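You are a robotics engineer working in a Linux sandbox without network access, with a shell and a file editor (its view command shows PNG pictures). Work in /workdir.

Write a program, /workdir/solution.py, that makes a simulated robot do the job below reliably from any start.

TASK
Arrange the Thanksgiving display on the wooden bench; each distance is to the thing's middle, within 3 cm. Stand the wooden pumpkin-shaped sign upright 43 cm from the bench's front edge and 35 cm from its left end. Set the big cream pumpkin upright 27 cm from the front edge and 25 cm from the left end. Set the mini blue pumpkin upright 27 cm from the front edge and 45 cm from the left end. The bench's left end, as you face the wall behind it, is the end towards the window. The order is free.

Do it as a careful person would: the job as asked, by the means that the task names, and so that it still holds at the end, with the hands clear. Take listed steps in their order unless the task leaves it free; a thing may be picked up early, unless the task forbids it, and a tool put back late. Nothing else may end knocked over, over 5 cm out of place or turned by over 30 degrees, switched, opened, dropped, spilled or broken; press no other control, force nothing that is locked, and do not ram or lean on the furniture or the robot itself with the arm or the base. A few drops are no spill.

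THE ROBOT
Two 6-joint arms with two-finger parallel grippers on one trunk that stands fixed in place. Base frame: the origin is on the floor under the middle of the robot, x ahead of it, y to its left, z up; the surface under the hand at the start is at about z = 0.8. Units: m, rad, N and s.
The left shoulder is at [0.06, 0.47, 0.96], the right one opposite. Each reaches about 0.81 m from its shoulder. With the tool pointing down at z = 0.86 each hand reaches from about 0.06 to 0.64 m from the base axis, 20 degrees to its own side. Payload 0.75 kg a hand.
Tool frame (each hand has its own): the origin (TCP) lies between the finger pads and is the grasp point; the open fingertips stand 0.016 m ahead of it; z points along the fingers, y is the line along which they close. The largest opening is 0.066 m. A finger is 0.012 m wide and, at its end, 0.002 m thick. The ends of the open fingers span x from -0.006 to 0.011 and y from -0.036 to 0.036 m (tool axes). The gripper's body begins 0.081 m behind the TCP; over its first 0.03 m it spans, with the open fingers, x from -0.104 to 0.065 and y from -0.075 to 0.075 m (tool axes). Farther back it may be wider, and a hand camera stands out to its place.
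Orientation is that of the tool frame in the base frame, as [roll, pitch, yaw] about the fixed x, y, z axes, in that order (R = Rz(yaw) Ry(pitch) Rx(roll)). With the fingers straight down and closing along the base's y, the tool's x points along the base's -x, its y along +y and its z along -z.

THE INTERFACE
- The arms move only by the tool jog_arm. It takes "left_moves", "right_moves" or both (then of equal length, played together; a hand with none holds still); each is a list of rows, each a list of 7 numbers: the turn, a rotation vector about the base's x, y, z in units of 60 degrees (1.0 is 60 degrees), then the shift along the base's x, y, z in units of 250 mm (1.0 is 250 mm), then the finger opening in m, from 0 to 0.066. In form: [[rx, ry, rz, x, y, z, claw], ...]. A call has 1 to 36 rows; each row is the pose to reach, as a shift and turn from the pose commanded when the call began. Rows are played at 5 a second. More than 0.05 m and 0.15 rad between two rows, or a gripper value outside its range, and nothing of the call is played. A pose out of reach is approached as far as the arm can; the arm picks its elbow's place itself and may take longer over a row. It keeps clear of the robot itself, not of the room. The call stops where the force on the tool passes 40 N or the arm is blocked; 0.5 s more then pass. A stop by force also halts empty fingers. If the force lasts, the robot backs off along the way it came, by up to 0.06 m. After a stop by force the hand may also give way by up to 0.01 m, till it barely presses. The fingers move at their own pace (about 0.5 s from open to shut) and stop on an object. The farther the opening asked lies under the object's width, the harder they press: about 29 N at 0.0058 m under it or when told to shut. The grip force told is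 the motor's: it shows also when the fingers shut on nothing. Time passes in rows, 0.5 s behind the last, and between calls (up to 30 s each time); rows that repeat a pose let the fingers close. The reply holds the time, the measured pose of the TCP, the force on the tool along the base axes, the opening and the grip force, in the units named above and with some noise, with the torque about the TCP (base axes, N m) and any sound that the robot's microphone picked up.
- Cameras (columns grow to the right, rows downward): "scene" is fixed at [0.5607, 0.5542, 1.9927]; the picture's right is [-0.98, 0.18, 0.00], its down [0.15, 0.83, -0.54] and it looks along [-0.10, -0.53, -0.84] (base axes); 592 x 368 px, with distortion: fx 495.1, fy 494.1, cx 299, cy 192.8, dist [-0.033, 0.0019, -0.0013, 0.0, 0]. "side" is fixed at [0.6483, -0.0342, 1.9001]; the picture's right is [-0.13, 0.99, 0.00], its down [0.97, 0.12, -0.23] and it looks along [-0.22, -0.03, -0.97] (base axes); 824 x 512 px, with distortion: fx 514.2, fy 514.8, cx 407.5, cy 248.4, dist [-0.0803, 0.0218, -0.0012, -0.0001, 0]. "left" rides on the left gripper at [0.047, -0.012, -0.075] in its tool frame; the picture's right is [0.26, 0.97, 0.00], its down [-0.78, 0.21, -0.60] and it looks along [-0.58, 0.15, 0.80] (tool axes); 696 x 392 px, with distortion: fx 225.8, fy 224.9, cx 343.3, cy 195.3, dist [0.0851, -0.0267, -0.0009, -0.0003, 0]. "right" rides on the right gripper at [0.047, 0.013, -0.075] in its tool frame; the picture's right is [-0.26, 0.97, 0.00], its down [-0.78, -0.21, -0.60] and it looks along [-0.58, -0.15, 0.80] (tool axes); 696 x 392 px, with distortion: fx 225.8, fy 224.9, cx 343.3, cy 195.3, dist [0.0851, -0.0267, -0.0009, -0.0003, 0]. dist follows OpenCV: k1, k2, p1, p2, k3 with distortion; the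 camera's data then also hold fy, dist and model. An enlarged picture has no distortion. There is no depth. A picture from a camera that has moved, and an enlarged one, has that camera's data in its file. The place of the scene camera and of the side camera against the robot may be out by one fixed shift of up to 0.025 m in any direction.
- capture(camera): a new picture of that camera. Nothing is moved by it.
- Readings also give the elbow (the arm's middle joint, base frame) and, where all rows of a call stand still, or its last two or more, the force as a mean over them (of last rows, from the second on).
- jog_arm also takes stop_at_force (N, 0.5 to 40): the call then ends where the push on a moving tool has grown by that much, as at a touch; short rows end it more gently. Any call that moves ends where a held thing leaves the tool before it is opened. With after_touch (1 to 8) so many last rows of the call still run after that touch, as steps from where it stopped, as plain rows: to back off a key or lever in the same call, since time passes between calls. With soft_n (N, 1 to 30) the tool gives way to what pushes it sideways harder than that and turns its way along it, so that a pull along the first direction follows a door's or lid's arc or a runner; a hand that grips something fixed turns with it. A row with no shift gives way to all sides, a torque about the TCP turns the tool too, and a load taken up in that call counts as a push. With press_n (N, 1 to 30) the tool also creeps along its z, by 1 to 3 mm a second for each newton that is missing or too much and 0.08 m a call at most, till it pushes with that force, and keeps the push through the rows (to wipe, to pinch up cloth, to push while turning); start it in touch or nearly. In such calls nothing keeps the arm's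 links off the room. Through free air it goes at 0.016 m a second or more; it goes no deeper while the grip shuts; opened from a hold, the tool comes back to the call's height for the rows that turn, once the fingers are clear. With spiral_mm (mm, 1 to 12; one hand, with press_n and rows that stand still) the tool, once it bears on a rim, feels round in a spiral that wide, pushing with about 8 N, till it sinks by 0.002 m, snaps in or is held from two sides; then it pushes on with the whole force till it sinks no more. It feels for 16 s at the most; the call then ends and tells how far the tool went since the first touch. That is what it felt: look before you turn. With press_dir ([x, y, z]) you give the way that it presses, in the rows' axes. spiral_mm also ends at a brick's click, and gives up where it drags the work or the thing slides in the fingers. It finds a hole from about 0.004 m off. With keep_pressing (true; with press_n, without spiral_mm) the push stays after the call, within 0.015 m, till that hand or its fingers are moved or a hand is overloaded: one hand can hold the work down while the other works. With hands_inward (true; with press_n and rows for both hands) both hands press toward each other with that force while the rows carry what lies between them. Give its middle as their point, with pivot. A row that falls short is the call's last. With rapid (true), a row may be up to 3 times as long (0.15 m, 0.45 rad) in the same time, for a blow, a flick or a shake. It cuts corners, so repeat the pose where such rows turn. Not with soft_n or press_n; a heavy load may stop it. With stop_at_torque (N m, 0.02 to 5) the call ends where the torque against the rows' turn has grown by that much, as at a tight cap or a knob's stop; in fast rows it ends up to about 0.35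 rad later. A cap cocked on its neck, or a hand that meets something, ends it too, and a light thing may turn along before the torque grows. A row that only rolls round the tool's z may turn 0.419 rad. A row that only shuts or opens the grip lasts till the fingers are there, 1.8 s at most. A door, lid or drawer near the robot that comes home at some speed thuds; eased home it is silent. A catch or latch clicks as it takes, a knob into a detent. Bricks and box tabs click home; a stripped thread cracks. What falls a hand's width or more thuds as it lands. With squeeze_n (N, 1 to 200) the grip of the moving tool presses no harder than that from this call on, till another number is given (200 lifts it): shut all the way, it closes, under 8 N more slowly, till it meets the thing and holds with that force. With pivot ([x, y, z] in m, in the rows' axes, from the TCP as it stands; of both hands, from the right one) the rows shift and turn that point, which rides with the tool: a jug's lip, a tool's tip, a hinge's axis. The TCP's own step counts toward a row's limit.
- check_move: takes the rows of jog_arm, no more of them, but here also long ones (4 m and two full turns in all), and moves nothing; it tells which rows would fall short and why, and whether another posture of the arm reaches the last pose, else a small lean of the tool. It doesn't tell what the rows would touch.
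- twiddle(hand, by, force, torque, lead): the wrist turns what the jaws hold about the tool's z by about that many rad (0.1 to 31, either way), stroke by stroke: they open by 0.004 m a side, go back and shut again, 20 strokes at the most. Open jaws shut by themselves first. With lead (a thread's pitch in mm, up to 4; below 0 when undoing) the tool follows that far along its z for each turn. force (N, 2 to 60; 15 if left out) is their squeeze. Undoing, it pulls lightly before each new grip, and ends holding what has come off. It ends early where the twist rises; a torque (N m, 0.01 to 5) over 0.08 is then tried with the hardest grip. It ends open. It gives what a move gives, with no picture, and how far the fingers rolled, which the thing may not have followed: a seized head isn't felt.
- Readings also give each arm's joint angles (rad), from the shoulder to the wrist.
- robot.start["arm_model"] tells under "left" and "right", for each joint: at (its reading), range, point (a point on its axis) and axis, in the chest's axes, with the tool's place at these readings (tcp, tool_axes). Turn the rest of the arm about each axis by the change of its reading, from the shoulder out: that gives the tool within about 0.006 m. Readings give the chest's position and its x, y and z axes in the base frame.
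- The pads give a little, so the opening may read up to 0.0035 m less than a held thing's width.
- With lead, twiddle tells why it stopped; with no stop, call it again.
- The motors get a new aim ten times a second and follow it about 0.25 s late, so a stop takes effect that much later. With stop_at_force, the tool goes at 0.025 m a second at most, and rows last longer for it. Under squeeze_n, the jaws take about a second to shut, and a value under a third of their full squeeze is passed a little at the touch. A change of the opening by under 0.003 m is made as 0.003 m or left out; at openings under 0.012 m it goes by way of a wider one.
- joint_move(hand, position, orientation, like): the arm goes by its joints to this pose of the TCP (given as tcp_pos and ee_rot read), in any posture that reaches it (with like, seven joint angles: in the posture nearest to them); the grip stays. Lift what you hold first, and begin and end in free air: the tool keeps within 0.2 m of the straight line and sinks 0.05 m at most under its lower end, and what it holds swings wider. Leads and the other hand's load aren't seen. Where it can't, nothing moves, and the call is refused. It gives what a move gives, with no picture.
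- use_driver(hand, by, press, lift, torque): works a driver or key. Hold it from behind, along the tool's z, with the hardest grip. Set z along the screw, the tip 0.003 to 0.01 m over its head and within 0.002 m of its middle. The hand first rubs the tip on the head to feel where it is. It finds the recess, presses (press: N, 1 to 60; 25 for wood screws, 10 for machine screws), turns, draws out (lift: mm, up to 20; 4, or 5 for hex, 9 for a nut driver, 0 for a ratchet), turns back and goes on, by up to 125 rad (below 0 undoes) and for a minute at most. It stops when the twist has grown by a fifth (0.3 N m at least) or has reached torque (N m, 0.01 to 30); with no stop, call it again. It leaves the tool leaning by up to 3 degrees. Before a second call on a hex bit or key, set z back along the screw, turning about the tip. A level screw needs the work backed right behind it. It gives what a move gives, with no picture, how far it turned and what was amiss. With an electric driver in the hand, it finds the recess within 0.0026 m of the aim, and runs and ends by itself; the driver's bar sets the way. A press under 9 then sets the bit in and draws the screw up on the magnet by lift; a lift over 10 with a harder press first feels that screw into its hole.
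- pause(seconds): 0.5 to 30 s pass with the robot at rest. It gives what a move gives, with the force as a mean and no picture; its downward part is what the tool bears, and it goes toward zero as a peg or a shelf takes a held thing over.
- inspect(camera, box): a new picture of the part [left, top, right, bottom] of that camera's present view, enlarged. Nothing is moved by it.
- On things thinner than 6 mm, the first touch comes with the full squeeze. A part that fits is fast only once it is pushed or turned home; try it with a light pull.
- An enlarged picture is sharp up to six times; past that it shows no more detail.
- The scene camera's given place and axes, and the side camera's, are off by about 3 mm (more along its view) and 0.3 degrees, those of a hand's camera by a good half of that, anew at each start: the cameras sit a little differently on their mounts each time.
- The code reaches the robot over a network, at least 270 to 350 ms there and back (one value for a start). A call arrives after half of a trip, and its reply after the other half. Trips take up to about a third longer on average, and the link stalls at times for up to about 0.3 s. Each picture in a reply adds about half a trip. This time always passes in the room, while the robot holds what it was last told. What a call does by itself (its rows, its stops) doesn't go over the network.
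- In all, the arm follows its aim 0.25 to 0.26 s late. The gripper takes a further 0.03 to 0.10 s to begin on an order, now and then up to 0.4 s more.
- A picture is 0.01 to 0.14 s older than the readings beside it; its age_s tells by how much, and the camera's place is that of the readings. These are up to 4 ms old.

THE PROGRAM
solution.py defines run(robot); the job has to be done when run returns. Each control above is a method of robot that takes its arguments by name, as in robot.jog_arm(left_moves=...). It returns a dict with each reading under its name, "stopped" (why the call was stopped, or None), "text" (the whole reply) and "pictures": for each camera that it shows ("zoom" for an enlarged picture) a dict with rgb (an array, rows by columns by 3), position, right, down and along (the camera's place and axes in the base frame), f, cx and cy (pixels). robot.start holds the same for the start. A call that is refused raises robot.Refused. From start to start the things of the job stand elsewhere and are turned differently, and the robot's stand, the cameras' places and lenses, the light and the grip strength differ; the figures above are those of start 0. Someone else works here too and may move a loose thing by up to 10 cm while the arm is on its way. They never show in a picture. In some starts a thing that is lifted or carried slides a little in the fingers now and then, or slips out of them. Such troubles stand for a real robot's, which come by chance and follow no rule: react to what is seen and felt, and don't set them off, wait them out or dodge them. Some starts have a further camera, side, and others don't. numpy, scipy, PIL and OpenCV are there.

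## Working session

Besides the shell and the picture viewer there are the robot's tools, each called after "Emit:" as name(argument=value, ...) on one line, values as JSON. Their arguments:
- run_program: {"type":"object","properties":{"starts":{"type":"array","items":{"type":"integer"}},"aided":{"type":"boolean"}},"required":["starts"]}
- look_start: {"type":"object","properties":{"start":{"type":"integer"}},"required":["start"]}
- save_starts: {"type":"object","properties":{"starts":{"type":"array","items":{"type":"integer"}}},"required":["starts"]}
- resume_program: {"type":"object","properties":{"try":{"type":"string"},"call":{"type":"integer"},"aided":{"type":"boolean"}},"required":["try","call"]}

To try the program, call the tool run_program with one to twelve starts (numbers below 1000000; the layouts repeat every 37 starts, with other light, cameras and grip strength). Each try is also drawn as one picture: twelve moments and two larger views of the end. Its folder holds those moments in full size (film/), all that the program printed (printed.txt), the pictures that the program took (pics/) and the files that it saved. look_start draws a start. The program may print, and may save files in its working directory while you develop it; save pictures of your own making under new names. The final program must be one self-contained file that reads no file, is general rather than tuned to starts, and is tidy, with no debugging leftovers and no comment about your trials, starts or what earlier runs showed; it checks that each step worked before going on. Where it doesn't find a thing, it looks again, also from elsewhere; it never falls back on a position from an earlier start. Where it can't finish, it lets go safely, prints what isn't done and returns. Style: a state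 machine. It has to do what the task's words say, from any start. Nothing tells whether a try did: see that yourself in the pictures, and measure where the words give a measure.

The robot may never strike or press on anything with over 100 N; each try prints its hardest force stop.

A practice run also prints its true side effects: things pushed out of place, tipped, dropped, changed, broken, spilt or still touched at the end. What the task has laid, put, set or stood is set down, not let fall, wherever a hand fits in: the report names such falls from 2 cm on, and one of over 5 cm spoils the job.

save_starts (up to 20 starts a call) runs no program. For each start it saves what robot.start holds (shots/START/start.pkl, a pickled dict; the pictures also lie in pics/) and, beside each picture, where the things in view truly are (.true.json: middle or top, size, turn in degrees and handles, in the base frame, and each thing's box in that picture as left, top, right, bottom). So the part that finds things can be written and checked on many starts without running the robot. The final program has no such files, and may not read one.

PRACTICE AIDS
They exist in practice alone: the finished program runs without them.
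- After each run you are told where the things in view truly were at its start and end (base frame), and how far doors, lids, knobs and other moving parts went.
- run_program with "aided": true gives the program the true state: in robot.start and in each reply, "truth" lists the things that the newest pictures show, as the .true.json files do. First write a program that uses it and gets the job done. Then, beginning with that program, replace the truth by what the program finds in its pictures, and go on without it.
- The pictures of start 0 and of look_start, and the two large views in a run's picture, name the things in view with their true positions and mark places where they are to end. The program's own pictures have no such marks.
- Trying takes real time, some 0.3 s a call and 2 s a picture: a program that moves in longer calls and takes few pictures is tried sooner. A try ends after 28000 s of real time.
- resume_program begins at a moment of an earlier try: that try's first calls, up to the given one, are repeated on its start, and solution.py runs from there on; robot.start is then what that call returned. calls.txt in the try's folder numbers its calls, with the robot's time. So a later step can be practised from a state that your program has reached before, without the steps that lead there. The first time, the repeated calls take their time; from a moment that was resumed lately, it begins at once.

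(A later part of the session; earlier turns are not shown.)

```bash
cd /workdir; cat src/d3_eyes.py src/e_plan.py
```

```text
# -------------------------------------------------------------------------------- eyes

class Eyes:
    """Keeps the poses of the bench and the things up to date, in the frame of the fixed cameras."""

    def __init__(self, link, arms, things):
        self.link, self.arms, self.things = link, arms, things
        pictures = link.reading["pictures"]
        self.mounts = {name: Unknown(camera_pose(pictures[name]), 0.012, 0.3)
                       for name in ("scene", "side") if name in pictures}
        self.wood = {}  # the bench's colour in each camera
        self.views = {}  # the latest view of each fixed camera
        self.bench = None
        for camera in self.mounts:
            self.fixed_view(camera, pictures[camera])
        for arm in arms:
            self.hand_view(arm)

    def developed(self, camera, view):
        if camera not in self.wood:
            self.wood[camera] = view.wood_colour()
        view.develop(self.wood[camera])
        return view

    def fixed_view(self, camera, picture):
        mount = self.mounts[camera]
        view = View(picture, mount.shared_with(camera_pose(picture), mount.pivot))
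        for arm in self.arms:
            view.hide_arm(arm)
        return self.developed(camera, view)

    def fixed_views(self):
        self.views = {camera: self.fixed_view(camera, self.link.picture(camera)) for camera in self.mounts}
        return list(self.views.values())

    def enlarged_views(self, thing):
        middle, views = thing.pose.outer(thing.shape.middle[None]), []
        for camera, view in self.views.items():
            centre, half = view.project(middle), thing.shape.extent * view.scale(middle)
            box = np.vstack([centre - half, centre + half]).clip(0, view.size)
            picture = view.shows(centre).all() and self.link.enlargement(camera, box.ravel())
            if picture:
                views.append(self.fixed_view(camera, picture))
        return views

    def hand_view(self, arm, hand=None):
        """A view from the hand, whose true pose is the given unknown or else near its reading."""
        picture = self.link.picture(arm.side)
        hand = hand or Unknown(arm.tool, 0.012, 3)
        camera = arm.tool.inverse() @ camera_pose(picture)
        view = View(picture, hand.shared_with(hand.prior @ camera, hand.pivot))
        view.hide_fingers(camera, arm.opening)
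        return self.developed(arm.side, view)

    def blockers(self, thing):
        return [(other.shape.distance, other.pose) for other in self.things
                if other is not thing and other.pose is not None]

    def survey(self, hand_views):
        """Fits cameras, bench and things to each other; true if both edges were found."""
        views = self.fixed_views() + hand_views
        sightings = {edge: [edge.sight(view) for view in views] for edge in (FRONT_EDGE, LEFT_EDGE)}
        if not all(any(found) for found in sightings.values()):
            return False
        front, left = (next(filter(None, found))[0].body.pose for found in sightings.values())
        bodies = dict.fromkeys(sightings, Unknown.standing(Pose.standing(front.place[0], left.place[1], 0.0), turn=3))
        for thing in self.things:
            found = [outlines for outlines in (sight([view], thing) for view in views) if outlines]
            if found:
                pose = max(found, key=support)[0].body.pose
                sightings[thing.shape] = [outlines for outlines in found if agree(outlines[0].body.pose, pose, 0.08)]
                bodies[thing.shape] = Unknown.standing(pose, turn=thing.shape.shows_heading * 30)
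        unknowns = list(dict.fromkeys([*bodies.values(), *(view.mount for view in views)]))
        adjust([replace(outline, body=bodies[shape]) for shape, found in sightings.items()
                for outlines in found for outline in outlines], unknowns)
        for reach in (0.006, 0.003):
            outlines = [outline for shape, body in bodies.items() for outline in trace(views, shape, body, reach)]
            adjust(outlines, unknowns)
        self.bench = bodies[FRONT_EDGE].pose
        return True

    def look(self):
        """Finds the things with the fixed cameras; true if one is not where it was."""
        self.fixed_views()
        return self.locate(self.things)

    def locate(self, things):
        """Finds these things in the latest fixed views; true if one is not where it was."""
        moved = False
        for thing in things:
            outlines = sight(self.views.values(), thing, self.blockers(thing))
            thing.seen = bool(outlines)
            if outlines:
                moved |= thing.pose is None or not agree(outlines[0].body.pose, thing.pose, 0.015)
                thing.pose = outlines[0].body.pose
        return moved

    def look_from(self, arm):
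        """Looks with a hand's camera for the things that the fixed cameras miss."""
        view = self.hand_view(arm)
        known = [(edge.sight(view), self.bench) for edge in (FRONT_EDGE, LEFT_EDGE)]
        known += [(sight([view], thing), thing.pose) for thing in self.things if thing.seen]
        adjust([replace(outline, body=Unknown(pose, 0, 0)) for outlines, pose in known for outline in outlines or []
                if abs(wrap(outline.body.pose.yaw - pose.yaw)) < 0.5], [view.mount])
        for thing in self.things:
            outlines = not thing.seen and sight([view], thing, self.blockers(thing))
            if outlines:
                thing.seen = True
                if thing.pose is None or not agree(outlines[0].body.pose, thing.pose, TOLERANCE):
                    thing.pose = outlines[0].body.pose

    def curl(self, thing, views):
        """The heading of a pumpkin's stem, going by these views and the earlier ones."""
        thing.curl_votes += [curl_scores(view, thing.shape, thing.pose, self.blockers(thing)) for view in views]
        return ALL_ROUND[np.argmax(sum(thing.curl_votes))]

    def study(self, thing):
        """Finds which way the stem points, in enlarged pictures."""
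        shape, pose = thing.shape, thing.pose
        views = self.enlarged_views(thing) if shape.by_stem else []
        if shape.curled:
            thing.pose = Pose.standing(pose.place[0], pose.place[1], self.curl(thing, views))
        elif views:
            mark, highest = pose.outer(shape.mark[None])[0], 0.3
            for turn, doubt in ((0, 0), (np.pi, 0.04)):
                body = Unknown.standing(marked_at(shape, mark, pose.yaw + turn))
                score = support(fit(views, shape, body, self.blockers(thing))) - doubt
                score += np.mean([shape.ornament(view, body.pose) for view in views])
                if score > highest:
                    thing.pose, highest = body.pose, score


class Guide:
    """Follows one thing from the hand's way in until it is let go.

    A hand truly lies a centimetre or two and some degrees from where it reads. That error
    is measured against the thing, and taken out of every pose that the arm is sent to.
    """

    def __init__(self, eyes, arm, thing, grip):
        self.eyes, self.arm, self.thing, self.shape = eyes, arm, thing, thing.shape
        self.grip = self.taken = grip  # the tool's pose in the thing's axes: now, and as it took hold
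        self.shift, self.twist = np.zeros(3), np.eye(3)  # the error, in base axes and in tool axes
        self.locked = False
        self.view = None  # the hand's latest view of the standing thing

    @property
    def tool(self):
        return Pose(self.arm.tool.place + self.shift, self.arm.tool.axes @ self.twist)

    @tool.setter
    def tool(self, true):
        self.shift, self.twist = true.place - self.arm.tool.place, self.arm.tool.axes.T @ true.axes

    @property
    def load(self):
        return self.tool @ self.grip.inverse()

    def aim(self, pose):
        """What the arm must read for the hand to have its grip on the thing at this pose."""
        tool = pose @ self.grip
        return Pose(tool.place - self.shift, tool.axes @ self.twist.T)

    def likely_shifts(self, view):
        """Shifts of the hand, across its camera's view, that put the thing's mark on a patch of its colour."""
        expected = self.thing.pose.outer(self.shape.mark[None])[0]
        around = expected + grid(*[np.arange(-0.06, 0.06, 0.002)] * 2) @ view.camera.axes[:, :2].T
        shifts = [expected - mark for mark in blobs(view, self.shape, around, 2)]
        return [shift for shift in shifts if np.linalg.norm(shift) < 0.05]

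    def look_ahead(self):
        """Measures the hand against the standing thing; false if that is not where it should be."""
        hand = Unknown(self.tool, 0.004, 1.5) if self.locked else Unknown(self.tool, 0.012, 3)
        view = self.view = self.eyes.hand_view(self.arm, hand)
        shifts = [np.zeros(3)] + ([] if self.locked else self.likely_shifts(view))
        depths = np.outer([0, -0.01, 0.01], view.camera.axes[:, 2])
        fits = []
        for start in (shift + depth for shift in shifts for depth in depths):
            hand.error[:] = np.r_[start, 0, 0, 0]
            body = Unknown(self.thing.pose, 0, [0, 0, self.shape.heading_doubt])
            outlines = fit([view], self.shape, body, mounts=[hand], reaches=(0.012, 0.007, 0.004, 0.003, 0.002))
            mark = body.pose.outer(self.shape.mark[None])
            coloured = self.locked or view.blob_scores(self.shape.colour, mark, self.shape.mark_radius)[0] > 0.25
            fits.append((coloured * support(outlines) - 0.004 * hand.surprise, hand.error.copy(), body.pose))
        score, hand.error[:], pose = max(fits, key=merit)
        self.locked = score > 0.2
        if self.locked:
            self.tool, self.thing.pose = hand.pose, pose
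        return self.locked

    def curls_otherwise(self):
        """True if the hand's view shows that the grip was planned for a stem that points elsewhere."""
        return self.shape.curled and abs(wrap(self.eyes.curl(self.thing, [self.view]) - self.thing.pose.yaw)) > 0.4

    def look_at_load(self):
        """Measures the held thing in the fingers and over the bench; false if it has slid or is lost."""
        lean = 2 if self.shape.shows_heading else 0.5
        view = self.eyes.hand_view(self.arm, Unknown(self.tool, 0, 0))
        unslid, fits = self.tool @ self.taken.inverse(), []
        for drop in (0, 0.007, 0.014):
            body = Unknown(unslid.shifted(-drop * UP), 0.003 + drop / 3, lean, self.tool.place)
            outlines = fit([view], self.shape, body, reaches=(0.01 + drop / 2, 0.01, 0.006, 0.004, 0.002))
            fits.append((support(outlines) - 0.04 * (drop > 0), body.pose))
        score, pose = max(fits, key=merit)
        if score > 0.2:
            self.grip = pose.inverse() @ self.tool
        views = self.eyes.fixed_views()
        body = Unknown(self.load, [0.004, 0.004, 0.003 if len(views) > 1 else 0.001], lean, self.tool.place)
        if support(fit(views, self.shape, body, self.eyes.blockers(self.thing), reaches=(0.008, 0.005, 0.003))) > 0.4:
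            self.tool = body.pose @ self.grip
        self.thing.pose = self.load
        return score > 0.2 and np.linalg.norm(self.grip.place - self.taken.place) < 0.01

    def find_load(self):
        """Searches widely, with all cameras at once, for a load that has slid and may lean on the bench."""
        hand = Unknown(self.tool, 0.003, 1)
        views = [self.eyes.hand_view(self.arm, hand), *self.eyes.fixed_views()]
        unslid, fits = self.tool @ self.taken.inverse(), []
        swings = [-0.1, 0, 0.1] if self.shape.shows_heading else [0]
        for drop, deeper, swing in grid([0, 0.016], [-0.012, 0, 0.016], swings):
            body = Unknown(unslid, 0.012, 5 if self.shape.shows_heading else 1, self.tool.place)
            body.error[:] = np.r_[-drop * UP - deeper * self.tool.axes[:, 2] * [1, 1, 0], swing * unslid.axes[:, 0]]
            hand.error[:] = 0
            outlines = fit(views, self.shape, body, self.eyes.blockers(self.thing), [hand],
                           reaches=(0.015, 0.01, 0.006, 0.004, 0.003))
            doubt = 0.005 * (body.surprise + hand.surprise) + ramp(body.pose.tilt, 0.17, 0.4)
            fits.append((support(outlines) - doubt, hand.pose, body.pose))
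        score, tool, pose = max(fits, key=merit)
        if score > 0.3:
            self.tool, self.grip = tool, pose.inverse() @ tool
        self.thing.pose, self.taken = self.load, self.grip


# ---------------------------------------------------------------------------- planning

STAND_OFF = 0.09  # the hand comes in along its fingers from this far


@dataclass
class Plan:
    """One arm takes a thing with one grip and carries it along a route."""
    thing: Thing
    arm: Arm
    grip: Pose
    route: Pose
    done: bool = False

    @property
    def run(self):
        """The travel from the route's start to each of its poses."""
        return np.r_[0, np.cumsum(travel(self.route[:-1], self.route[1:]))]


def travel(first, second):
    """How far apart standing poses are, with a turn counted as the way of a point 0.1 m out."""
    return np.linalg.norm(second.place - first.place, axis=-1) + 0.1 * np.abs(wrap(second.yaw - first.yaw))


def crowding(clearance, roomy):
    """Cost of passing close to something."""
    return np.where(clearance > 0.004, 4 * ramp(-clearance, -roomy, 0) ** 3, np.inf)


class Planner:
    """Chooses the arm, the grip, the heading and the route that keep most room to spare."""
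    RELAY_COST = 3.0
    MAX_STOPS = 4
    # Places (x, y) where a thing may be set down in between, with the turn that it is given.
    STOPS = grid(np.arange(0.34, 0.63, 0.055), np.arange(-0.15, 0.16, 0.05), np.radians([-50, -25, 0, 15, 30, 50]))

    def __init__(self, arms, bench, thing, things):
        self.arms, self.bench, self.thing, self.shape = arms, bench, thing, thing.shape
        self.others = [(t.shape, t.pose) for t in things if t is not thing and t.pose is not None]
        self.reserved = [(t.shape, t.at_goal(bench.yaw)) for t in things
                         if t is not thing and isinstance(t.shape, Pumpkin)]
        self.heaviness = ramp(self.shape.mass, 0.3, 0.5)
        grips = self.shape.grips
        own = (self.shape.distance(grips.tools.outer(GRIPPER[:, :3])) - GRIPPER[:, 3]).min(-1)
        self.grips, self.own_costs = grips.tools, grips.costs + crowding(own - 0.006, 0.015)

    def setbacks(self, arm):
        """Cost of each grip for being like one with which this arm did not get through."""
        angles = [Rotation.from_matrix(self.grips.axes @ plan.grip.axes.T).magnitude()
                  for plan in self.thing.plans if plan.arm is arm and not plan.done]
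        return sum(0.5 + np.exp(-(angle / 0.25) ** 2) for angle in angles)

    def drawing_in(self, first, second):
        """Cost of shortening a long arm's span under a heavy load: its friction then reads as a collision."""
        shortening = np.maximum(first, 0.49) - np.maximum(second, 0.49)
        return 250 * self.heaviness * np.maximum(shortening, 0)

    def hauling(self, first, last):
        """The same for a whole carry, in which the lift and the levelling also draw the arm in a little."""
        return self.drawing_in(first, last) + 4 * self.heaviness * ramp(first, 0.52, 0.55)

    def thing_clearance(self, poses, obstacles):
        clearance = np.ones(poses.place.shape[:-1])
        for shape, pose in obstacles:
            mine = shape.distance(pose.inner(poses.outer(self.shape.skin)))
            theirs = self.shape.distance(poses.inverse().outer(pose.outer(shape.skin)))
            clearance = np.minimum(clearance, np.minimum(mine.min(-1), theirs.min(-1)))
        return clearance

    def hand_clearance(self, arm, tools):
        centres, radii = arm.balls(tools, self.shape.grips.wide)
        clearance = np.ones(tools.place.shape[:-1])
        for shape, pose in self.others:
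            clearance = np.minimum(clearance, (shape.distance(pose.inner(centres)) - radii).min(-1))
        return clearance

    def grip_costs(self, arm, pose):
        """The cost of going in to and out of every grip, with the thing standing at this pose."""
        tools = pose @ self.grips
        costs = arm.strain(tools) + self.own_costs + self.setbacks(arm) / 2
        fine = np.isfinite(costs)
        tools = tools[fine]
        near = tools.backed(STAND_OFF)
        high = arm.above(near)
        way = [tools, tools.backed(STAND_OFF / 2), near]
        way += [near.shifted(k * (high.place - near.place)) for k in (0.33, 0.67, 1)]
        costs[fine] += 0.3 * np.max([arm.strain(step) for step in way], axis=0)
        costs[fine] += crowding(np.min([self.hand_clearance(arm, step) for step in way], axis=0), 0.05)
        return costs

    def route(self, arm, grip, end):
        """The best curve from where the thing stands to the end pose, and what it costs."""
        start = self.thing.pose
        share, angle, size = grid([0.1, 0.5, 0.9], np.radians(np.arange(0, 360, 45)), [0, 0.08, 0.16, 0.3]).T
        bends = start.place + share[:, None] * (end.place - start.place) + size[:, None] * aimed(angle, 0.0)[..., 0]

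        def curve(bend, count):
            t = np.linspace(0, 1, count)[:, None]
            place = (1 - t) ** 2 * start.place + 2 * t * (1 - t) * bend[..., None, :] + t ** 2 * end.place
            return Pose.standing(place[..., 0], place[..., 1], start.yaw + t[:, 0] * wrap(end.yaw - start.yaw))

        curves = curve(bends, 24)
        tools = curves @ grip
        clearance = np.minimum(self.thing_clearance(curves, self.others), self.hand_clearance(arm, tools))
        clearance += np.maximum(0.008 - clearance[:, :1], 0)
        depth = self.bench.inner(curves.place)[..., 0]
        costs = arm.strain(tools) + 3 * crowding(clearance, 0.06)
        costs += 100 * np.maximum(np.minimum(depth[:, :1], 0.12) - depth, 0)
        costs += 100 * np.maximum(depth - np.maximum(depth[:, :1], 0.46), 0)
        costs[np.abs(np.diff(arm.joints(tools), axis=1)).max((1, 2)) > 0.4] = np.inf
        costs = costs.mean(1) + 5 * np.linalg.norm(np.diff(curves.place, axis=1), axis=-1).sum(1)
        spans = arm.span(tools)
        costs += self.drawing_in(spans[:, :-1], spans[:, 1:]).sum(1) - self.drawing_in(spans[:, 0], spans[:, -1])
        return curve(bends[np.argmin(costs)], 1000), costs.min()

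    def plan(self, aside):
        """The cheapest way to the goal, directly or by way of a stop, or else just aside; or None."""
        start = self.thing.pose
        goals = self.thing.at_goal(start.yaw + np.radians(np.arange(-180, 180, 5)))
        x, y, turn = self.STOPS[np.hypot(*(self.STOPS[:, :2] - start.place[:2]).T) > 0.05].T
        stops = Pose.standing(x, y, start.yaw + turn)
        ends = Pose(np.vstack([goals.place, stops.place]), np.vstack([goals.axes, stops.axes]))
        final = np.arange(len(ends.place)) < len(goals.place)
        turns = 0.6 * wrap(ends.yaw[:, None] - np.r_[start.yaw, goals.yaw]) ** 2

        # These tables run over arms, end poses and grips.
        room = crowding(self.thing_clearance(ends, self.others), 0.05) * 2
        room[final] += 2 * crowding(self.thing_clearance(goals, self.reserved), 0.05)
        at_end = np.array([[self.grip_costs(arm, end) for end in ends] for arm in self.arms]) + room[:, None]
        at_start = np.array([[self.grip_costs(arm, start)] for arm in self.arms])
        spans = np.array([arm.span(ends[:, None] @ self.grips[None]) for arm in self.arms])
        first_spans = np.array([arm.span(start @ self.grips) for arm in self.arms])[:, None]
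        costs = at_start + at_end + turns[:, :1] + self.hauling(first_spans, spans)
        carries = sum(plan.done for plan in self.thing.plans)
        for stop in np.flatnonzero(~final):
            if carries >= self.MAX_STOPS:
                costs[:, stop] = np.inf
            elif aside:
                costs[:, stop] += crowding(self.thing_clearance(ends[stop], self.reserved), 0.1)
            else:
                onward = at_end[:, stop, None] + at_end[:, final] + turns[stop, 1:, None]
                onward += self.hauling(spans[:, stop, None], spans[:, final])
                costs[:, stop] += self.RELAY_COST * (1 + carries) + onward.min()

        best, lowest = None, np.inf
        for flat in np.argsort(costs, axis=None)[:200:4]:
            side, end, index = np.unravel_index(flat, costs.shape)
            if costs[side, end, index] + 0.5 >= lowest:
                break
            grip = self.grips[index]
            route, cost = self.route(self.arms[side], grip, ends[end])
            if costs[side, end, index] + cost < lowest:
                best = Plan(self.thing, self.arms[side], grip, route)
                lowest = costs[side, end, index] + cost
        return best
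```

```bash
cd /workdir; cat src/f_job.py; cat dev/build.sh; cat dev/trace.py; cat dev/un.py; cat dev/u1.py; ls dev
```

```text
# ----------------------------------------------------------------------- state machine

class Job:
    """Each state does one step, checks it, and returns the next state."""
    GOOD_ENOUGH = 0.014  # a thing measured farther than this from its place is moved again
    LIFT = 0.014  # things are carried so low that a slip does no harm
    LEAN = np.radians(2.5)
    MAX_TRIES = 12
    # Places (x, y) with azimuth and pitch from which the left hand's camera overlooks the bench.
    LOOKOUTS = [((0.24, 0.2), -15, 90), ((0.33, 0.16), -75, 90), ((0.32, 0.13), -15, 90), ((0.36, 0.15), -25, 72),
                ((0.46, 0.26), -15, 85)]

    def __init__(self, robot):
        self.link = Link(robot)
        self.arms = [Arm(self.link, side) for side in ("left", "right")]
        self.things = [Thing(name, SHAPES[name]) for name in PLACES]
        self.eyes = Eyes(self.link, self.arms, self.things)
        self.plan = self.guide = None
        self.legs = 0  # legs of the route that may still be tried
        self.opening = OPEN  # of the fingers, as they took hold

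    def run(self):
        state = self.survey
        while state:
            state = state()

    # Steps that several states share.

    def holding(self):
        low, high = self.plan.thing.shape.grips.held
        return low < self.plan.arm.opening < high

    def lookouts(self, arm):
        """Brings the hand to one lookout after the other."""
        arm.grip(OPEN, 0.4)
        for (x, y), azimuth, pitch in self.LOOKOUTS:
            place = np.array([x, y * arm.outward, CLEAR_HEIGHT + 0.02])
            if arm.swing(Pose.pointing(place, azimuth * arm.outward, pitch)):
                yield

    def load_secure(self):
        return abs(self.plan.arm.opening - self.opening) < 0.0025 and self.guide.look_at_load()

    def touches_down(self):
        self.guide.look_at_load()
        return self.guide.load.place[2] < TOP + 0.004

    def steer(self, pose, within):
        """Brings the held thing upright to the pose, going by the cameras; false if the hold is lost."""
        for _ in range(4):
            now = self.guide.load
            if np.linalg.norm(now.place - pose.place) < within and now.tilt < self.LEAN:
                break
            self.plan.arm.line(self.guide.aim(pose), 0.04)
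            if not self.load_secure():
                return False
        return True

    # The states.

    def survey(self):
        """Finds the bench's edges, and from them where each thing belongs."""
        self.arms[1].swing(self.arms[1].rest)
        views = []
        for arm in self.arms:
            views += [self.eyes.hand_view(arm) for _ in self.lookouts(arm)]
            arm.swing(arm.rest)
            if self.eyes.survey(views):
                break
        if self.eyes.bench is None:
            return self.finish
        for thing in self.things:
            from_front, from_left = PLACES[thing.name]
            thing.goal = self.eyes.bench.outer(np.array([[from_front, -from_left, 0.0]]))[0]
        return self.inspect

    def inspect(self):
        """Measures all things with both hands out of the way."""
        self.eyes.look()
        return self.choose if all(thing.seen for thing in self.things) else self.search

    def search(self):
        """Looks with the hands' cameras for what the fixed ones do not show."""
        for arm in self.arms:
            if not all(thing.seen for thing in self.things):
                for _ in self.lookouts(arm):
                    self.eyes.look_from(arm)
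                    if all(thing.seen for thing in self.things):
                        break
                arm.swing(arm.rest)
        fallen = self.plan and not self.plan.thing.seen  # then it may lie anywhere in the way
        return self.finish if fallen else self.choose

    def choose(self):
        """Plans the next move; if the things block each other, one is moved aside."""
        due = [thing for thing in self.things
               if thing.seen and thing.miss > self.GOOD_ENOUGH and len(thing.plans) < self.MAX_TRIES]
        for aside in (False, True):
            for thing in due:
                if not (aside and thing.miss < TOLERANCE):
                    self.eyes.study(thing)
                    self.plan = Planner(self.arms, self.eyes.bench, thing, self.things).plan(aside)
                    if self.plan:
                        thing.plans.append(self.plan)
                        return self.approach
        return self.finish

    def approach(self):
        """Comes down in front of the grip, and turns back if anything was moved meanwhile."""
        arm, thing = self.plan.arm, self.plan.thing
        near = (thing.pose @ self.plan.grip).backed(STAND_OFF)
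        arm.grip(thing.shape.grips.wide, 0.4)
        if not arm.swing(arm.above(near)) or self.eyes.look():
            return self.park
        return self.align if arm.line(near, 0.1) and not self.eyes.look() else self.rise

    def align(self):
        """Closes in on the grip under the hand camera's guidance."""
        arm, thing = self.plan.arm, self.plan.thing
        guide = self.guide = Guide(self.eyes, arm, thing, self.plan.grip)
        if not guide.look_ahead() or guide.curls_otherwise():
            return self.rise
        for back in (0.05, 0.025):
            if not arm.line(guide.aim(thing.pose).backed(back), 0.06) or not guide.look_ahead():
                return self.withdraw
        return self.take if arm.settle(guide.aim(thing.pose), 0.04) else self.withdraw

    def take(self):
        arm, thing, guide = self.plan.arm, self.plan.thing, self.guide
        if not guide.look_ahead():
            return self.withdraw
        if np.linalg.norm(guide.aim(thing.pose).place - arm.tool.place) > 0.003:
            arm.settle(guide.aim(thing.pose), 0.03)
        guide.grip = guide.taken = thing.pose.inverse() @ guide.tool
        thing.curl_votes.clear()
        arm.grip(thing.shape.grips.tight, 1.2)
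        self.opening = arm.opening
        return self.lift if self.holding() else self.release

    def lift(self):
        arm = self.plan.arm
        arm.load = self.plan.thing.shape.mass
        arm.line(arm.tool.shifted(self.LIFT * UP), 0.03)
        self.legs = self.plan.run[-1] // self.plan.thing.shape.leg + 6
        return self.carry if self.load_secure() else self.level

    def carry(self):
        """Follows the next leg of the route, as long as the load is secure and its neighbours stay put."""
        plan, guide = self.plan, self.guide
        others = [thing for thing in self.things if thing is not plan.thing]
        route = plan.route.shifted(self.LIFT * UP)
        here = np.argmin(travel(route, guide.load))
        self.legs -= 1
        if self.legs < 0 or not self.steer(route[here], 0.008) or self.eyes.locate(others):
            return self.level
        left = plan.run[-1] - plan.run[here]
        if left > 0.005:
            legs = np.ceil(left / guide.shape.leg)
            leg = route[here:np.searchsorted(plan.run, plan.run[here] + left / legs) + 1]
            arrived = plan.arm.join(guide.aim(leg), 0.05) and legs == 1
            if not self.load_secure():
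                return self.level
            if not arrived:
                return self.carry
        plan.done = self.steer(route[-1].shifted(-0.004 * UP), 0.006)
        return self.set_down if plan.done else self.level

    def level(self):
        """After a carry was cut short, brings the load upright over its foot, or it would topple when let go."""
        for _ in range(5):
            if not self.holding():
                return self.get_clear
            self.guide.find_load()
            load = self.guide.load
            if load.tilt < self.LEAN:
                break
            height = np.clip(load.outer(self.guide.shape.skin)[:, 2].min() - TOP, 0.002, self.LIFT)
            self.plan.arm.line(self.guide.aim(load.upright().shifted(height * UP)), 0.03)
        return self.set_down

    def set_down(self):
        """Lowers the load until the hand falls short of its aim, which shows that the bench bears it."""
        arm = self.plan.arm
        tool, short = arm.tool, 0.0
        most = 0.1 * arm.reach(tool) ** 2  # the arm gives this much when it presses with some 15 N
        for _ in range(12):
            if not self.holding():
                return self.get_clear
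            if short > most or short > 0.005 and self.touches_down():
                break
            height = arm.tool.place[2] - 0.006
            if arm.line(tool.shifted((height - tool.place[2]) * UP), 0.02):
                short += arm.tool.place[2] - height
            else:
                short = 0.0
        arm.unload(short)
        return self.release

    def get_clear(self):
        """The load has left the fingers but may lean on one: they ease it upright, and rise before they open."""
        arm, guide = self.plan.arm, self.guide
        arm.load, arm.sag = 0.0, min(arm.sag, arm.SAG)
        for _ in range(3):
            guide.find_load()
            if guide.load.tilt < self.LEAN:
                break
            arm.line(arm.tool.shifted((guide.aim(guide.load.upright()).place - arm.tool.place) * [1, 1, 0]), 0.02)
        arm.grip(min(arm.opening + 0.012, OPEN))
        arm.retreat(arm.tool.shifted(0.03 * UP), 0.03)
        return self.release

    def release(self):
        thing = self.plan.thing
        thing.pose = self.guide.load.upright()
        self.plan.arm.grip(thing.shape.grips.wide, 1.6)
        return self.withdraw

    def withdraw(self):
        arm = self.plan.arm
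        return self.rise if arm.retreat(arm.tool.backed(STAND_OFF).shifted(0.01 * UP), 0.06) else self.stuck

    def rise(self):
        arm = self.plan.arm
        return self.park if arm.retreat(arm.above(arm.tool), 0.12) else self.stuck

    def park(self):
        self.plan.arm.swing(self.plan.arm.rest)
        return self.inspect

    def stuck(self):
        """The open hand cannot get away; forcing it would only knock things over."""
        print(f"Not done: the {self.plan.arm.side} hand is blocked near the {self.plan.thing.name}.")
        return self.finish

    def finish(self):
        """Tells what is not done."""
        if self.eyes.bench is None:
            print("Not done: the bench's edges were not found, so nothing was moved.")
            return
        for thing in self.things:
            if not thing.seen:
                print(f"Not done: the {thing.name} was not found standing upright.")
            elif thing.miss > TOLERANCE:
                print(f"Not done: the {thing.name} stands {100 * thing.miss:.0f} cm from its place.")


def run(robot):
    Job(robot).run()
#!/bin/bash
# usage: build.sh oracle|trace|final
cd /workdir
case $1 in
 oracle) cat src/a_head.py src/b_shapes.py src/c_arm.py dev/oracle.py src/e_plan.py src/f_job.py dev/trace.py > solution.py;;
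 trace) cat src/[a-f]*.py dev/trace.py > solution.py;;
 final) cat src/[a-f]*.py > solution.py;;
esac
python3 -m py_compile solution.py && wc -l solution.py


# ---- development tracing
import pickle, time
np.set_printoptions(precision=3,suppress=True,linewidth=220)
KEY={'cream':90,'mini':30,'wooden':0}
def truth_pose(t):
    k=t['name'].split()[0]; yaw=np.radians(t['yaw']+KEY[k]); P=Pose.standing(t['centre'][0],t['centre'][1],yaw)
    return P.shifted(P.axes@[0,.013,0]) if k=='wooden' else P
class Spy:
    def __init__(s,robot):
        s.r=robot; s.start=robot.start; s.Refused=robot.Refused; s.T={}; s.log=[]; s.jogs=[]; s.last=robot.start; s.tag=''; s.n=0; s.shown={}; s.note(robot.start); s.job=None
    def note(s,r):
        for t in r.get('truth') or []:
            k=t['name'].split()[0]
            if (k in KEY and t['centre'][0]<.8) or k=='decorating': s.T[k]=t
    def diff(s):
        o=''
        for k in KEY:
            if k in s.T:
                t=s.T[k]; v=np.r_[t['centre'],t['yaw']/1000,t['tilt']/1000]
                if k not in s.shown or np.abs(v-s.shown[k]).max()>.0015:
                    s.shown[k]=v; o+=f" [{k} {np.array(t['centre'])} y{t['yaw']:.0f} t{t['tilt']:.0f}]"
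        return o
    def jog_arm(s,**kw):
        p=s.job and s.job.plan
        if INJECT and s.tag=='carry' and p.thing.name in INJECT and not hasattr(p,'hit') and sum(hasattr(q,'hit') for q in p.thing.plans)<4:
            k=list(kw)[0]; rows=np.array(kw[k]); rng=np.random.default_rng(s.n+int(1e4*s.start['left_tcp_pos'][0]))
            if np.linalg.norm(rows[-1,3:5])*.25>.015 and rng.random()<.7:
                p.hit=1; a=rng.integers(0,max(1,len(rows)//2-1)); m=rng.integers(1,4); c=p.arm.opening+rng.uniform(.0005,.004)
                rows[a:a+m,6]=c; kw={k:rows.tolist()}; print(f'INJECT rows {a}+{m} of {len(rows)} claw {c*1e3:.1f} move',np.round(rows[-1,3:6]*250))
        r=s.r.jog_arm(**kw); s.n+=1; s.last=r; s.note(r); h=list(kw)[0][:-6]
        s.jogs.append(dict(n=s.n,tag=s.tag,side=h,rows=kw[h+'_moves'],r={k:v for k,v in r.items() if k not in('pictures','truth')},truth=dict(s.T),thing=s.job.plan.thing.name if s.job and s.job.plan else None))
        extra=[l for l in r['text'].split('\n') if l and not l.startswith(('left','right','chest','time','stop'))]
        print(f"{s.n} {r['time_s']:.0f}s {s.tag} {h[0].upper()}",np.array(r[h+'_tcp_pos']),f"w{r[h+'_grip_width']*1e3:.1f} F{np.linalg.norm(r[h+'_wrist_force']):.0f} Fz{r[h+'_wrist_force'][2]:.0f}",(r['stopped'] or '')[:90],extra or '',s.diff())
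        return r
    def keep(s,r,cam,key):
        s.n+=1; s.note(r); d=s.diff()
        if d: print(f'{s.n}    pic {cam}',d)
        SAVE_LOG and s.log.append(dict(n=s.n,tag=s.tag,cam=cam,zoom=key=='zoom',pic=r['pictures'][key],truth=dict(s.T),last={k:v for k,v in s.last.items() if k not in('pictures','truth')},
            thing=s.job.plan.thing.name if s.job and s.job.plan else None)); return r
    def capture(s,camera): return s.keep(s.r.capture(camera=camera),camera,camera)
    def inspect(s,camera,box): return s.keep(s.r.inspect(camera=camera,box=box),camera,'zoom')
def vs(spy,thing,pose):
    k=thing.name.split()[0]
    if k not in spy.T: return ''
    t=spy.T[k]; tp=truth_pose(t); dz=t['centre'][2]-{'cream':.856,'mini':.830,'wooden':.922}[k]
    mid=pose.outer(thing.shape.middle[None])[0]-tp.outer(thing.shape.middle[None])[0]-dz*UP
    return f"est-true {np.round(mid*1e3).astype(int)} yaw {np.degrees(wrap(pose.yaw-tp.yaw)):.0f} z {(pose.place[2]-TOP)*1e3:.0f}/{dz*1e3:.0f} tilt {np.degrees(pose.tilt):.0f}/{t['tilt']:.0f}"
_support=support; SUP=[]
def support(o):
    SUP.append(_support(o)); return SUP[-1]
def hook(cls,name,after):
    f=getattr(cls,name)
    def g(self,*a,**k):
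        r=f(self,*a,**k); after(self,r,*a); return r
    setattr(cls,name,g)
def err(g): return f"E {np.round(g.shift*1e3).astype(int)} {np.round(np.degrees(Rotation.from_matrix(g.tool.axes@g.arm.tool.axes.T).as_rotvec()),1)}"
hook(Guide,'look_ahead',lambda g,r: print('     ahead',r,f'{max(SUP[-3:]):.2f}',err(g),vs(g.eyes.link.robot,g.thing,g.thing.pose),'off',np.round(g.arm.tool.inner(g.aim(g.thing.pose).place)*1e3,1)))
hook(Guide,'look_at_load',lambda g,r: print('     load',f'{max(SUP[-4:-1]):.2f} {SUP[-1]:.2f}',err(g),vs(g.eyes.link.robot,g.thing,g.load),'grip',np.round(g.grip.place*1e3).astype(int),f'slid {np.linalg.norm(g.grip.place-g.taken.place)*1e3:.0f}','' if r else 'INSECURE'))
hook(Guide,'find_load',lambda g,r: print('     find',f'{max(SUP[-18:]):.2f}',err(g),vs(g.eyes.link.robot,g.thing,g.load),'lean',np.round(np.degrees(g.load.axes[2,:2]),1),'grip',np.round(g.grip.place*1e3).astype(int)))
def looked(e,r,*a):
    print('     look',r,' | '.join(f"{t.name[0]} {'' if t.seen else 'UNSEEN'} {vs(e.link.robot,t,t.pose)[9:].split(' z')[0] if t.pose else ''}" for t in e.things))
hook(Eyes,'locate',lambda e,r,*a: (r or e.link.robot.tag=='inspect' or not all(t.seen for t in e.things)) and looked(e,r)); hook(Eyes,'look_from',looked)
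hook(Eyes,'study',lambda e,r,t: print('     study',t.name,f'{SUP[-1]:.2f}',vs(e.link.robot,t,t.pose)))
hook(Guide,'curls_otherwise',lambda g,r: g.shape.curled and print('     curl',r,f'{np.degrees(wrap(ALL_ROUND[np.argmax(sum(g.thing.curl_votes))]-g.thing.pose.yaw)):.0f}'))
def surveyed(e,r,*a):
    T=e.link.robot.T; L=T.get('decorating',{}).get('centre',[0,0])[1]+1.01; o=''
    for t in e.things:
        ol=r and sight(e.views.values(),t); k=t.name.split()[0]
        if ol and k in T: o+=f" {k[0]}{np.round((e.bench.inner(ol[0].body.pose.place)[:2]-truth_pose(T[k]).place[:2]+[.2,L])*1e3).astype(int)}"
    print('     survey',r,r and f'{e.bench.place[:2]} {np.degrees(e.bench.yaw):.1f}',f'L{L:.2f} errs',o)
hook(Eyes,'survey',surveyed)
def run(robot):
    spy=Spy(robot)
    if NO_SIDE: spy.start={**spy.start,'pictures':{k:v for k,v in spy.start['pictures'].items() if k!='side'}}
    job=Job(spy); spy.job=job
    state=job.survey
    try:
        while state:
            spy.tag=state.__name__; t0=time.process_time()
            if spy.tag=='approach':
                p=job.plan; tools=p.route@p.grip; az=np.degrees(np.arctan2(tools.axes[:,1,1],tools.axes[:,0,1]))-90
                print(f'PLAN {p.thing.name} {p.arm.side} final={np.linalg.norm(p.route[-1].place-p.thing.goal)<.02} pitch {np.degrees(np.arcsin(-tools.axes[0,2,2])):.0f} az {az[0]:.0f}>{az[-1]:.0f} rel {np.degrees(wrap(np.radians(az[0])-p.route[0].yaw)):.0f} D {np.linalg.norm(p.arm.wrist(tools),axis=1).max():.3f} to',p.route[-1].place[:2],f'yaw {np.degrees(p.route[-1].yaw):.0f}')
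            state=state()
    finally:
        L=spy.T.get('decorating',{}).get('centre',[0,0])[1]+1.01
        G={'cream':(.47,L-.25),'wooden':(.63,L-.35),'mini':(.47,L-.45)}
        print('END',' '.join(f"{k} {np.round((np.array(spy.T[k]['centre'][:2])-G[k])*1e3).astype(int)} t{spy.T[k]['tilt']:.0f}" for k in G if k in spy.T),'tries',[len(t.plans) for t in job.things])
        pickle.dump(({k:v for k,v in spy.start.items() if k not in('pictures','truth')},spy.jogs),open('jogs.pkl','wb'))
        if SAVE_LOG: pickle.dump(spy.log,open('log.pkl','wb'))
SAVE_LOG=True
INJECT=()
NO_SIDE=False
STRESS = False
if STRESS:
    Planner.drawing_in=lambda self,a,b: 0*(a-b)
_print=print; _out=open('log.txt','w')
def print(*a):
    _print(*a,file=_out,flush=True)
    if str(a[0]).startswith(('END','Not done')): _print(*a)
LIMIT=4
_choose=Job.choose
def choose(self):
    if LIMIT and (len(self.things[1].plans)>=LIMIT or self.things[1].miss<.02): return None
    return _choose(self)
Job.choose=choose
"""Offline access to an untraced run: readings are rebuilt from the hand cameras' poses."""
from lib import *
import seq as SEQ, json
from PIL import Image
def picture(f):
    d=json.load(open(f)); d['rgb']=np.array(Image.open(f[:-4]+'png').convert('RGB')); return d
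class Un:
    def __init__(s,run,traced):
        s.calls,s.pic,s.seq=SEQ.load(run); start,_=pickle.load(open(f'/workdir/runs/{traced}/jogs.pkl','rb'))
        s.reading=dict(start); s.reading['pictures']={c:picture(f'/workdir/runs/{run}/pics/000_{c}.json') for c in('scene','side','left','right')}
        s.arms=[Arm(s,h) for h in('left','right')]; s.mount={a.side:a.tool.inverse()@camera_pose(s.reading['pictures'][a.side]) for a in s.arms}
        s.n=0; s.things=[Thing(n,SHAPES[n]) for n in PLACES]; s.eyes=Eyes(s,s.arms,s.things)
        s.put('right',s.arms[1].rest); views=[s.eyes.hand_view(s.arms[0]) for _ in range(5)]; s.put('left',s.arms[0].rest); s.eyes.survey(views); s.eyes.look()
    def put(s,h,tool):
        s.reading[h+'_tcp_pos']=tool.place; s.reading[h+'_ee_rot']=Rotation.from_matrix(tool.axes).as_euler('xyz')
    def at(s,n,opening=None):
        """next picture is that of call n"""
        s.n=n-1; h={'L':'left','R':'right'}.get(s.seq[n-1])
        if h:
            s.put(h,camera_pose(picture(s.pic[n]))@s.mount[h].inverse())
            if opening: s.reading[h+'_grip_width']=opening
    def picture(s,cam):
        s.n=s.seq.index({'left':'L','right':'R','scene':'s','side':'d'}[cam],s.n)+1; p=picture(s.pic[s.n])
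        if cam in s.mount: s.put(cam,camera_pose(p)@s.mount[cam].inverse())
        return p
    def enlargement(s,cam,box):
        s.n=s.seq.index('z',s.n)+1; return picture(s.pic[s.n])
def overlay(view,pic,shape,pose,text='',reach=.003):
    im=np.ascontiguousarray(cv2.resize(pic['rgb'],None,fx=2,fy=2))
    for pts,out,ch in shape.contours(view,pose,reach):
        for p in view.project(pose.outer(pts)): cv2.circle(im,tuple(int(2*v+.5) for v in p),2,(0,255,0) if 'twine' in ch else (255,0,255),-1)
    return im
def deg(x): return np.round(np.degrees(x),1)
def err(g): return f"E {np.round(g.shift*1e3).astype(int)} {deg(Rotation.from_matrix(g.tool.axes@g.arm.tool.axes.T).as_rotvec())}"
from un import *
import lib
_s=support; SUP=[]
def sup(o): SUP.append(_s(o)); return SUP[-1]
lib.support=sup
u=Un('044_start8012','045_start8012'); sign=u.things[1]; arm=u.arms[0]; tiles=[]
for n in (84,159,201): u.at(n); u.eyes.look()
for look,ns in((201,(213,215,217,219)),(241,(252,254,256,260)),(277,(288,290,292,296)),(324,(335,337,339,341))):
    u.put('left',arm.rest); u.at(look); u.eyes.look(); u.eyes.study(sign); print('sign',sign.seen,sign.pose.place,deg(sign.pose.yaw))
    g=Guide(u.eyes,arm,sign,None)
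    for n in ns:
        u.at(n,.056); SUP.clear(); ok=g.look_ahead(); print(n,ok,np.round(SUP,2),err(g),'tool in sign',np.round(sign.pose.inner(g.tool.place)*1e3),deg(sign.pose.yaw))
        im=overlay(g.view,picture(u.pic[n]),sign.shape,sign.pose)[:600,300:1100]; tiles.append(cv2.resize(im,(400,300)))
Image.fromarray(np.vstack([np.hstack(tiles[i:i+4]) for i in range(0,16,4)])).save('/workdir/pics/u1.png')
aheads.py
b25.sh
b26.sh
build.sh
calib.py
camerr.py
col.py
col2.py
cut.py
cut2.py
dist.py
dist2.py
e1.py
e2.py
e3.py
e4.py
exp_grip.py
fing.py
fitshape.py
fitstem.py
geo.py
hands.py
holds.py
kin.py
lagfit.py
lib.py
mem.py
mkset.py
mkstem.py
mkstem2.py
mkzoom.py
mot.py
oracle.py
picks.py
plantest.py
probe.py
rect.py
replay.py
rerun.py
sag.py
sag2.py
sag3.py
score.py
seq.py
set.pkl
shape.pkl
sheet.py
slides.py
stem.pkl
stem1.py
stem2.pkl
stem2.py
stem3.py
stem4.py
stem5.py
stops.py
stops2.py
sum.py
sysid.py
t1.py
t10.py
t11.py
t12.py
t13.py
t14.py
t15.py
t16.py
t17.py
t18.py
t19.py
t2.py
t20.py
t21.py
t22.py
t23.py
t24.py
t25.py
t26.py
t27.py
t28.py
t3.py
t4.py
t5.py
t6.py
t7.py
t8.py
t9.py
torque.py
trace.py
trips.py
u1.py
un.py
v.sh
wser.py
zooms.pkl
```

```bash
cd /workdir; cat dev/lib.py dev/replay.py dev/seq.py dev/aheads.py; ls runs | tail -30; ls runs/*/log.pkl | wc -l; nproc; free -g; df -h /workdir
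```

```text
import sys,time,pickle,glob,numpy as np,cv2
sys.path.insert(0,'/workdir'); sys.path.insert(0,'/workdir/dev')
import geo
from mont import mont
for f in sorted(glob.glob('/workdir/src/[a-f]*.py')): exec(compile(open(f).read(),f,'exec'))
np.set_printoptions(precision=1,suppress=True,linewidth=220)
KEY={'cream':90,'mini':30,'wooden':0}
NAME={n.split()[0]:n for n in PLACES}
def truth_pose(t):
    k=t['name'].split()[0]; yaw=np.radians(t['yaw']+KEY[k]); P=Pose.standing(t['centre'][0],t['centre'][1],yaw)
    return P.shifted(P.axes@[0,.013,0]) if k=='wooden' else P
def load(i):
    import json
    s=pickle.load(open(f'/workdir/shots/{i}/start.pkl','rb')); T={}
    for c in s['pictures']:
        for t in json.load(open(f'/workdir/shots/{i}/pics/000_{c}.true.json'))['things']:
            if t['centre'][0]<.87: T[t['name'].split()[0]]=t
    return s,T
class Still:
    def __init__(s,r): s.start=r
def mkview(pic,cam,reading,wood=None):
    link=Link(Still(reading)); arms={h:Arm(link,h) for h in ('left','right')}
    if cam in arms:
        v=View(pic,Unknown(camera_pose(pic),.008,3,arms[cam].tool.place)); v.hide_fingers(arms[cam].tool.inverse()@camera_pose(pic),arms[cam].opening)
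    else:
        v=View(pic,Unknown(camera_pose(pic),.012,.3))
        for a in arms.values(): v.hide_arm(a)
    v.wood=v.wood_colour() if wood is None else wood; v.develop(v.wood); v.rgb=pic['rgb']; return v
def draw(v,outlines,centre=None,rad=None,size=300,text='',gain=1.5):
    im=np.clip(v.rgb[...,::-1]*float(gain),0,255).astype(np.uint8); im[v.free==0]=im[v.free==0]//2+np.uint8([40,0,40])
    if centre is None: k=size/im.shape[1]; o=np.zeros(2); sz=(size,int(im.shape[0]*k))
    else:
        c=v.project(centre[None])[0]; r=rad*v.scale(centre[None])[0]; k=size/(2*r); o=c-r; sz=(size,size)
    im=cv2.warpAffine(im,np.array([[k,0,-k*o[0]],[0,k,-k*o[1]]]),sz,flags=cv2.INTER_CUBIC)
    for ol in outlines:
        if ol.view is not v: continue
        for p,s in zip((v.project(ol.body.pose.outer(ol.points))-o)*k,ol.support()):
            cv2.circle(im,(int(p[0]*4),int(p[1]*4)),5,(0,int(255*s),int(255*(1-s))),-1,cv2.LINE_AA,2)
    cv2.putText(im,text,(3,14),0,.45,(0,255,255),1,cv2.LINE_AA); return im
STARTS=list(range(40))+list(range(1000,1010))+list(range(501010,501015))+list(range(901015,901020))
from lib import *
# replays the logged hand views through Guide.look_ahead
class FakeLink:
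    def picture(s,cam): return s.pic
def replay(run,only=None,verbose=True):
    L=pickle.load(open(f'/workdir/runs/{run}/log.pkl','rb'))
    link=FakeLink(); link.reading=L[0]['last']; arms={h:Arm(link,h) for h in ('left','right')}
    eyes=Eyes.__new__(Eyes); eyes.link=link; eyes.arms=list(arms.values()); eyes.wood={}
    prev=-9; out=[]
    for e in L:
        if e['cam'] not in eyes.wood: eyes.wood[e['cam']]=mkview(e['pic'],e['cam'],e['last']).wood
        if e['cam'] in arms and e['tag'] in('align','take'):
            k=e['thing'].split()[0]
            if only and k not in only: continue
            link.reading=e['last']; link.pic=e['pic']; arm=arms[e['cam']]
            if e['n']-prev>4:
                th=Thing(e['thing'],SHAPES[e['thing']],truth_pose(e['truth'][k])); y0=th.pose.yaw; g=Guide(eyes,arm,th,None); line=f"\n{run[4:]} {e['n']} {k[0]}{e['cam'][0]}"
                print(line,end='')
            prev=e['n']; ok=g.look_ahead()
            rv=np.degrees(Rotation.from_matrix(g.tool.axes@arm.tool.axes.T).as_rotvec())
            print(f" | {'' if ok else 'FAIL'}{max(SUP):.2f} {np.round(g.shift*1e3).astype(int)}{np.round(rv).astype(int)} {np.degrees(wrap(th.pose.yaw-y0)):.0f}".replace('[ ','[').replace('  ',' ').replace('  ',' '),end=''); SUP.clear()
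import lib
_s=support; SUP=[]
def sup(o): SUP.append(_s(o)); return SUP[-1]
lib.support=sup
if __name__=='__main__':
    for r in sys.argv[2:]: replay(r,sys.argv[1].split(','))
    print()
import sys,glob,json,os,re,numpy as np
from PIL import Image,ImageDraw
def load(run):
    d=f'/workdir/runs/{run}'
    calls=[l.split() for l in open(d+'/calls.txt') if l.strip()]
    pic={int(os.path.basename(f).split('_')[0]):f for f in glob.glob(d+'/pics/*.json') if 'true' not in f and not os.path.basename(f).startswith('000')}
    pic=dict(zip([int(c[0]) for c in calls if c[3]!='jog_arm'],[pic[k] for k in sorted(pic)]))
    seq=''.join('j' if c[3]=='jog_arm' else {'left':'L','right':'R','scene':'s','side':'d','zoom':'z'}[pic[int(c[0])].split('_')[-1][:-5]] if int(c[0]) in pic else '?' for c in calls)
    return calls,pic,seq
if __name__=='__main__':
    calls,pic,seq=load(sys.argv[1])
    if len(sys.argv)==2:
        for i in range(0,len(seq),100): print(i+1,calls[i][1],seq[i:i+100])
    else:
        kinds,a,b,step=sys.argv[2],*map(int,sys.argv[3:6]); box=eval(sys.argv[6]) if len(sys.argv)>6 else None
        idx=[i for i in range(a-1,min(b,len(seq))) if seq[i] in kinds][::step]; W=6; w=262; tiles=[]
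        for i in idx:
            im=Image.open(pic[i+1][:-4]+'png').convert('RGB'); im=im.crop(box) if box else im; im=im.resize((w,int(w*im.height/im.width)))
            im=Image.fromarray((255*(np.array(im)/255)**.7).astype(np.uint8)); ImageDraw.Draw(im).text((2,2),f'{i+1} t={calls[i][1]} {seq[i]}',fill='yellow'); tiles.append(im)
        h=max(t.height for t in tiles); M=Image.new('RGB',(w*W,h*((len(tiles)+W-1)//W)))
        for i,t in enumerate(tiles): M.paste(t,(w*(i%W),h*(i//W)))
        M.save('/workdir/pics/seq.png')
# replays aided runs with their own code, and saves every approach's look_ahead inputs:  aheads.py PREFIX...
import sys,glob,pickle,os,types,numpy as np,cv2
exec(open('holds.py').read().split("P=lambda")[0])
P=lambda p:(p.place.copy(),p.axes.copy())
for d in sorted(sum([glob.glob(f'/workdir/runs/{p}*') for p in sys.argv[1:]],[])):
    if os.path.exists(d+'/aheads.pkl') or not os.path.exists(d+'/log.pkl'): continue
    src=open(d+'/solution.py').read(); no_side='NO_SIDE=True' in src
    M=types.ModuleType('m'); sys.modules['m']=M; exec(src.split('# ---- development tracing')[0],M.__dict__)
    R=Fake(d)
    if no_side: R.start['pictures'].pop('side')
    out=[]; old=M.Guide.look_ahead; oldl=M.Guide.look_at_load
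    def new(g):
        if not hasattr(g,'rec'):
            g.rec=dict(name=g.thing.name,side=g.arm.side,grip=P(g.grip),wood=dict(g.eyes.wood),pose=P(g.thing.pose),
               mounts={c:(P(m.prior),m.error.copy()) for c,m in g.eyes.mounts.items()},things={t.name:P(t.pose) for t in g.eyes.things if t.pose},looks=[],bench=P(g.eyes.bench),loads=[]); out.append(g.rec)
        n=R.n; r=old(g); g.rec['looks'].append(dict(entry=R.L[n+1],tool=P(g.tool),pose=P(g.thing.pose),ok=r)); return r
    def newl(g):
        n=R.n; r=oldl(g)
        if len(g.rec['loads'])<1: g.rec['loads'].append(dict(entry=R.L[n+1],grip=P(g.grip),taken=P(g.taken),ok=r))
        return r
    M.Guide.look_ahead=new; M.Guide.look_at_load=newl
    try: M.run(R); end='full'
    except Out: end='diverged'
    for h in out:
        for l in h['looks']+h['loads']:
            e=l['entry']; e['pic']={**e['pic'],'rgb':cv2.imencode('.png',e['pic']['rgb'])[1]}
    pickle.dump(out,open(d+'/aheads.pkl','wb')); print(d,end,R.n,[(h['name'][0],len(h['looks'])) for h in out],flush=True)
042_start7102
042_start7122
042_start7139
042_start7159
042_start7176
042_start7213
042_start7250
043_start6000
043_start6008
043_start6022
043_start6023
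043_start6026
043_start6030
043_start7048
043_start7060
043_start7102
044_start8000
044_start8003
044_start8006
044_start8009
044_start8012
044_start8015
044_start8018
044_start8021
044_start8024
044_start8027
044_start8030
044_start8033
045_start8012
045_start8027
85
2
               total        used        free      shared  buff/cache   available
Mem:               3           0           3           0           0           3
Swap:              0           0           0
Filesystem      Size  Used Avail Use% Mounted on
/dev/vda        252G   37G   45G  45% /
```

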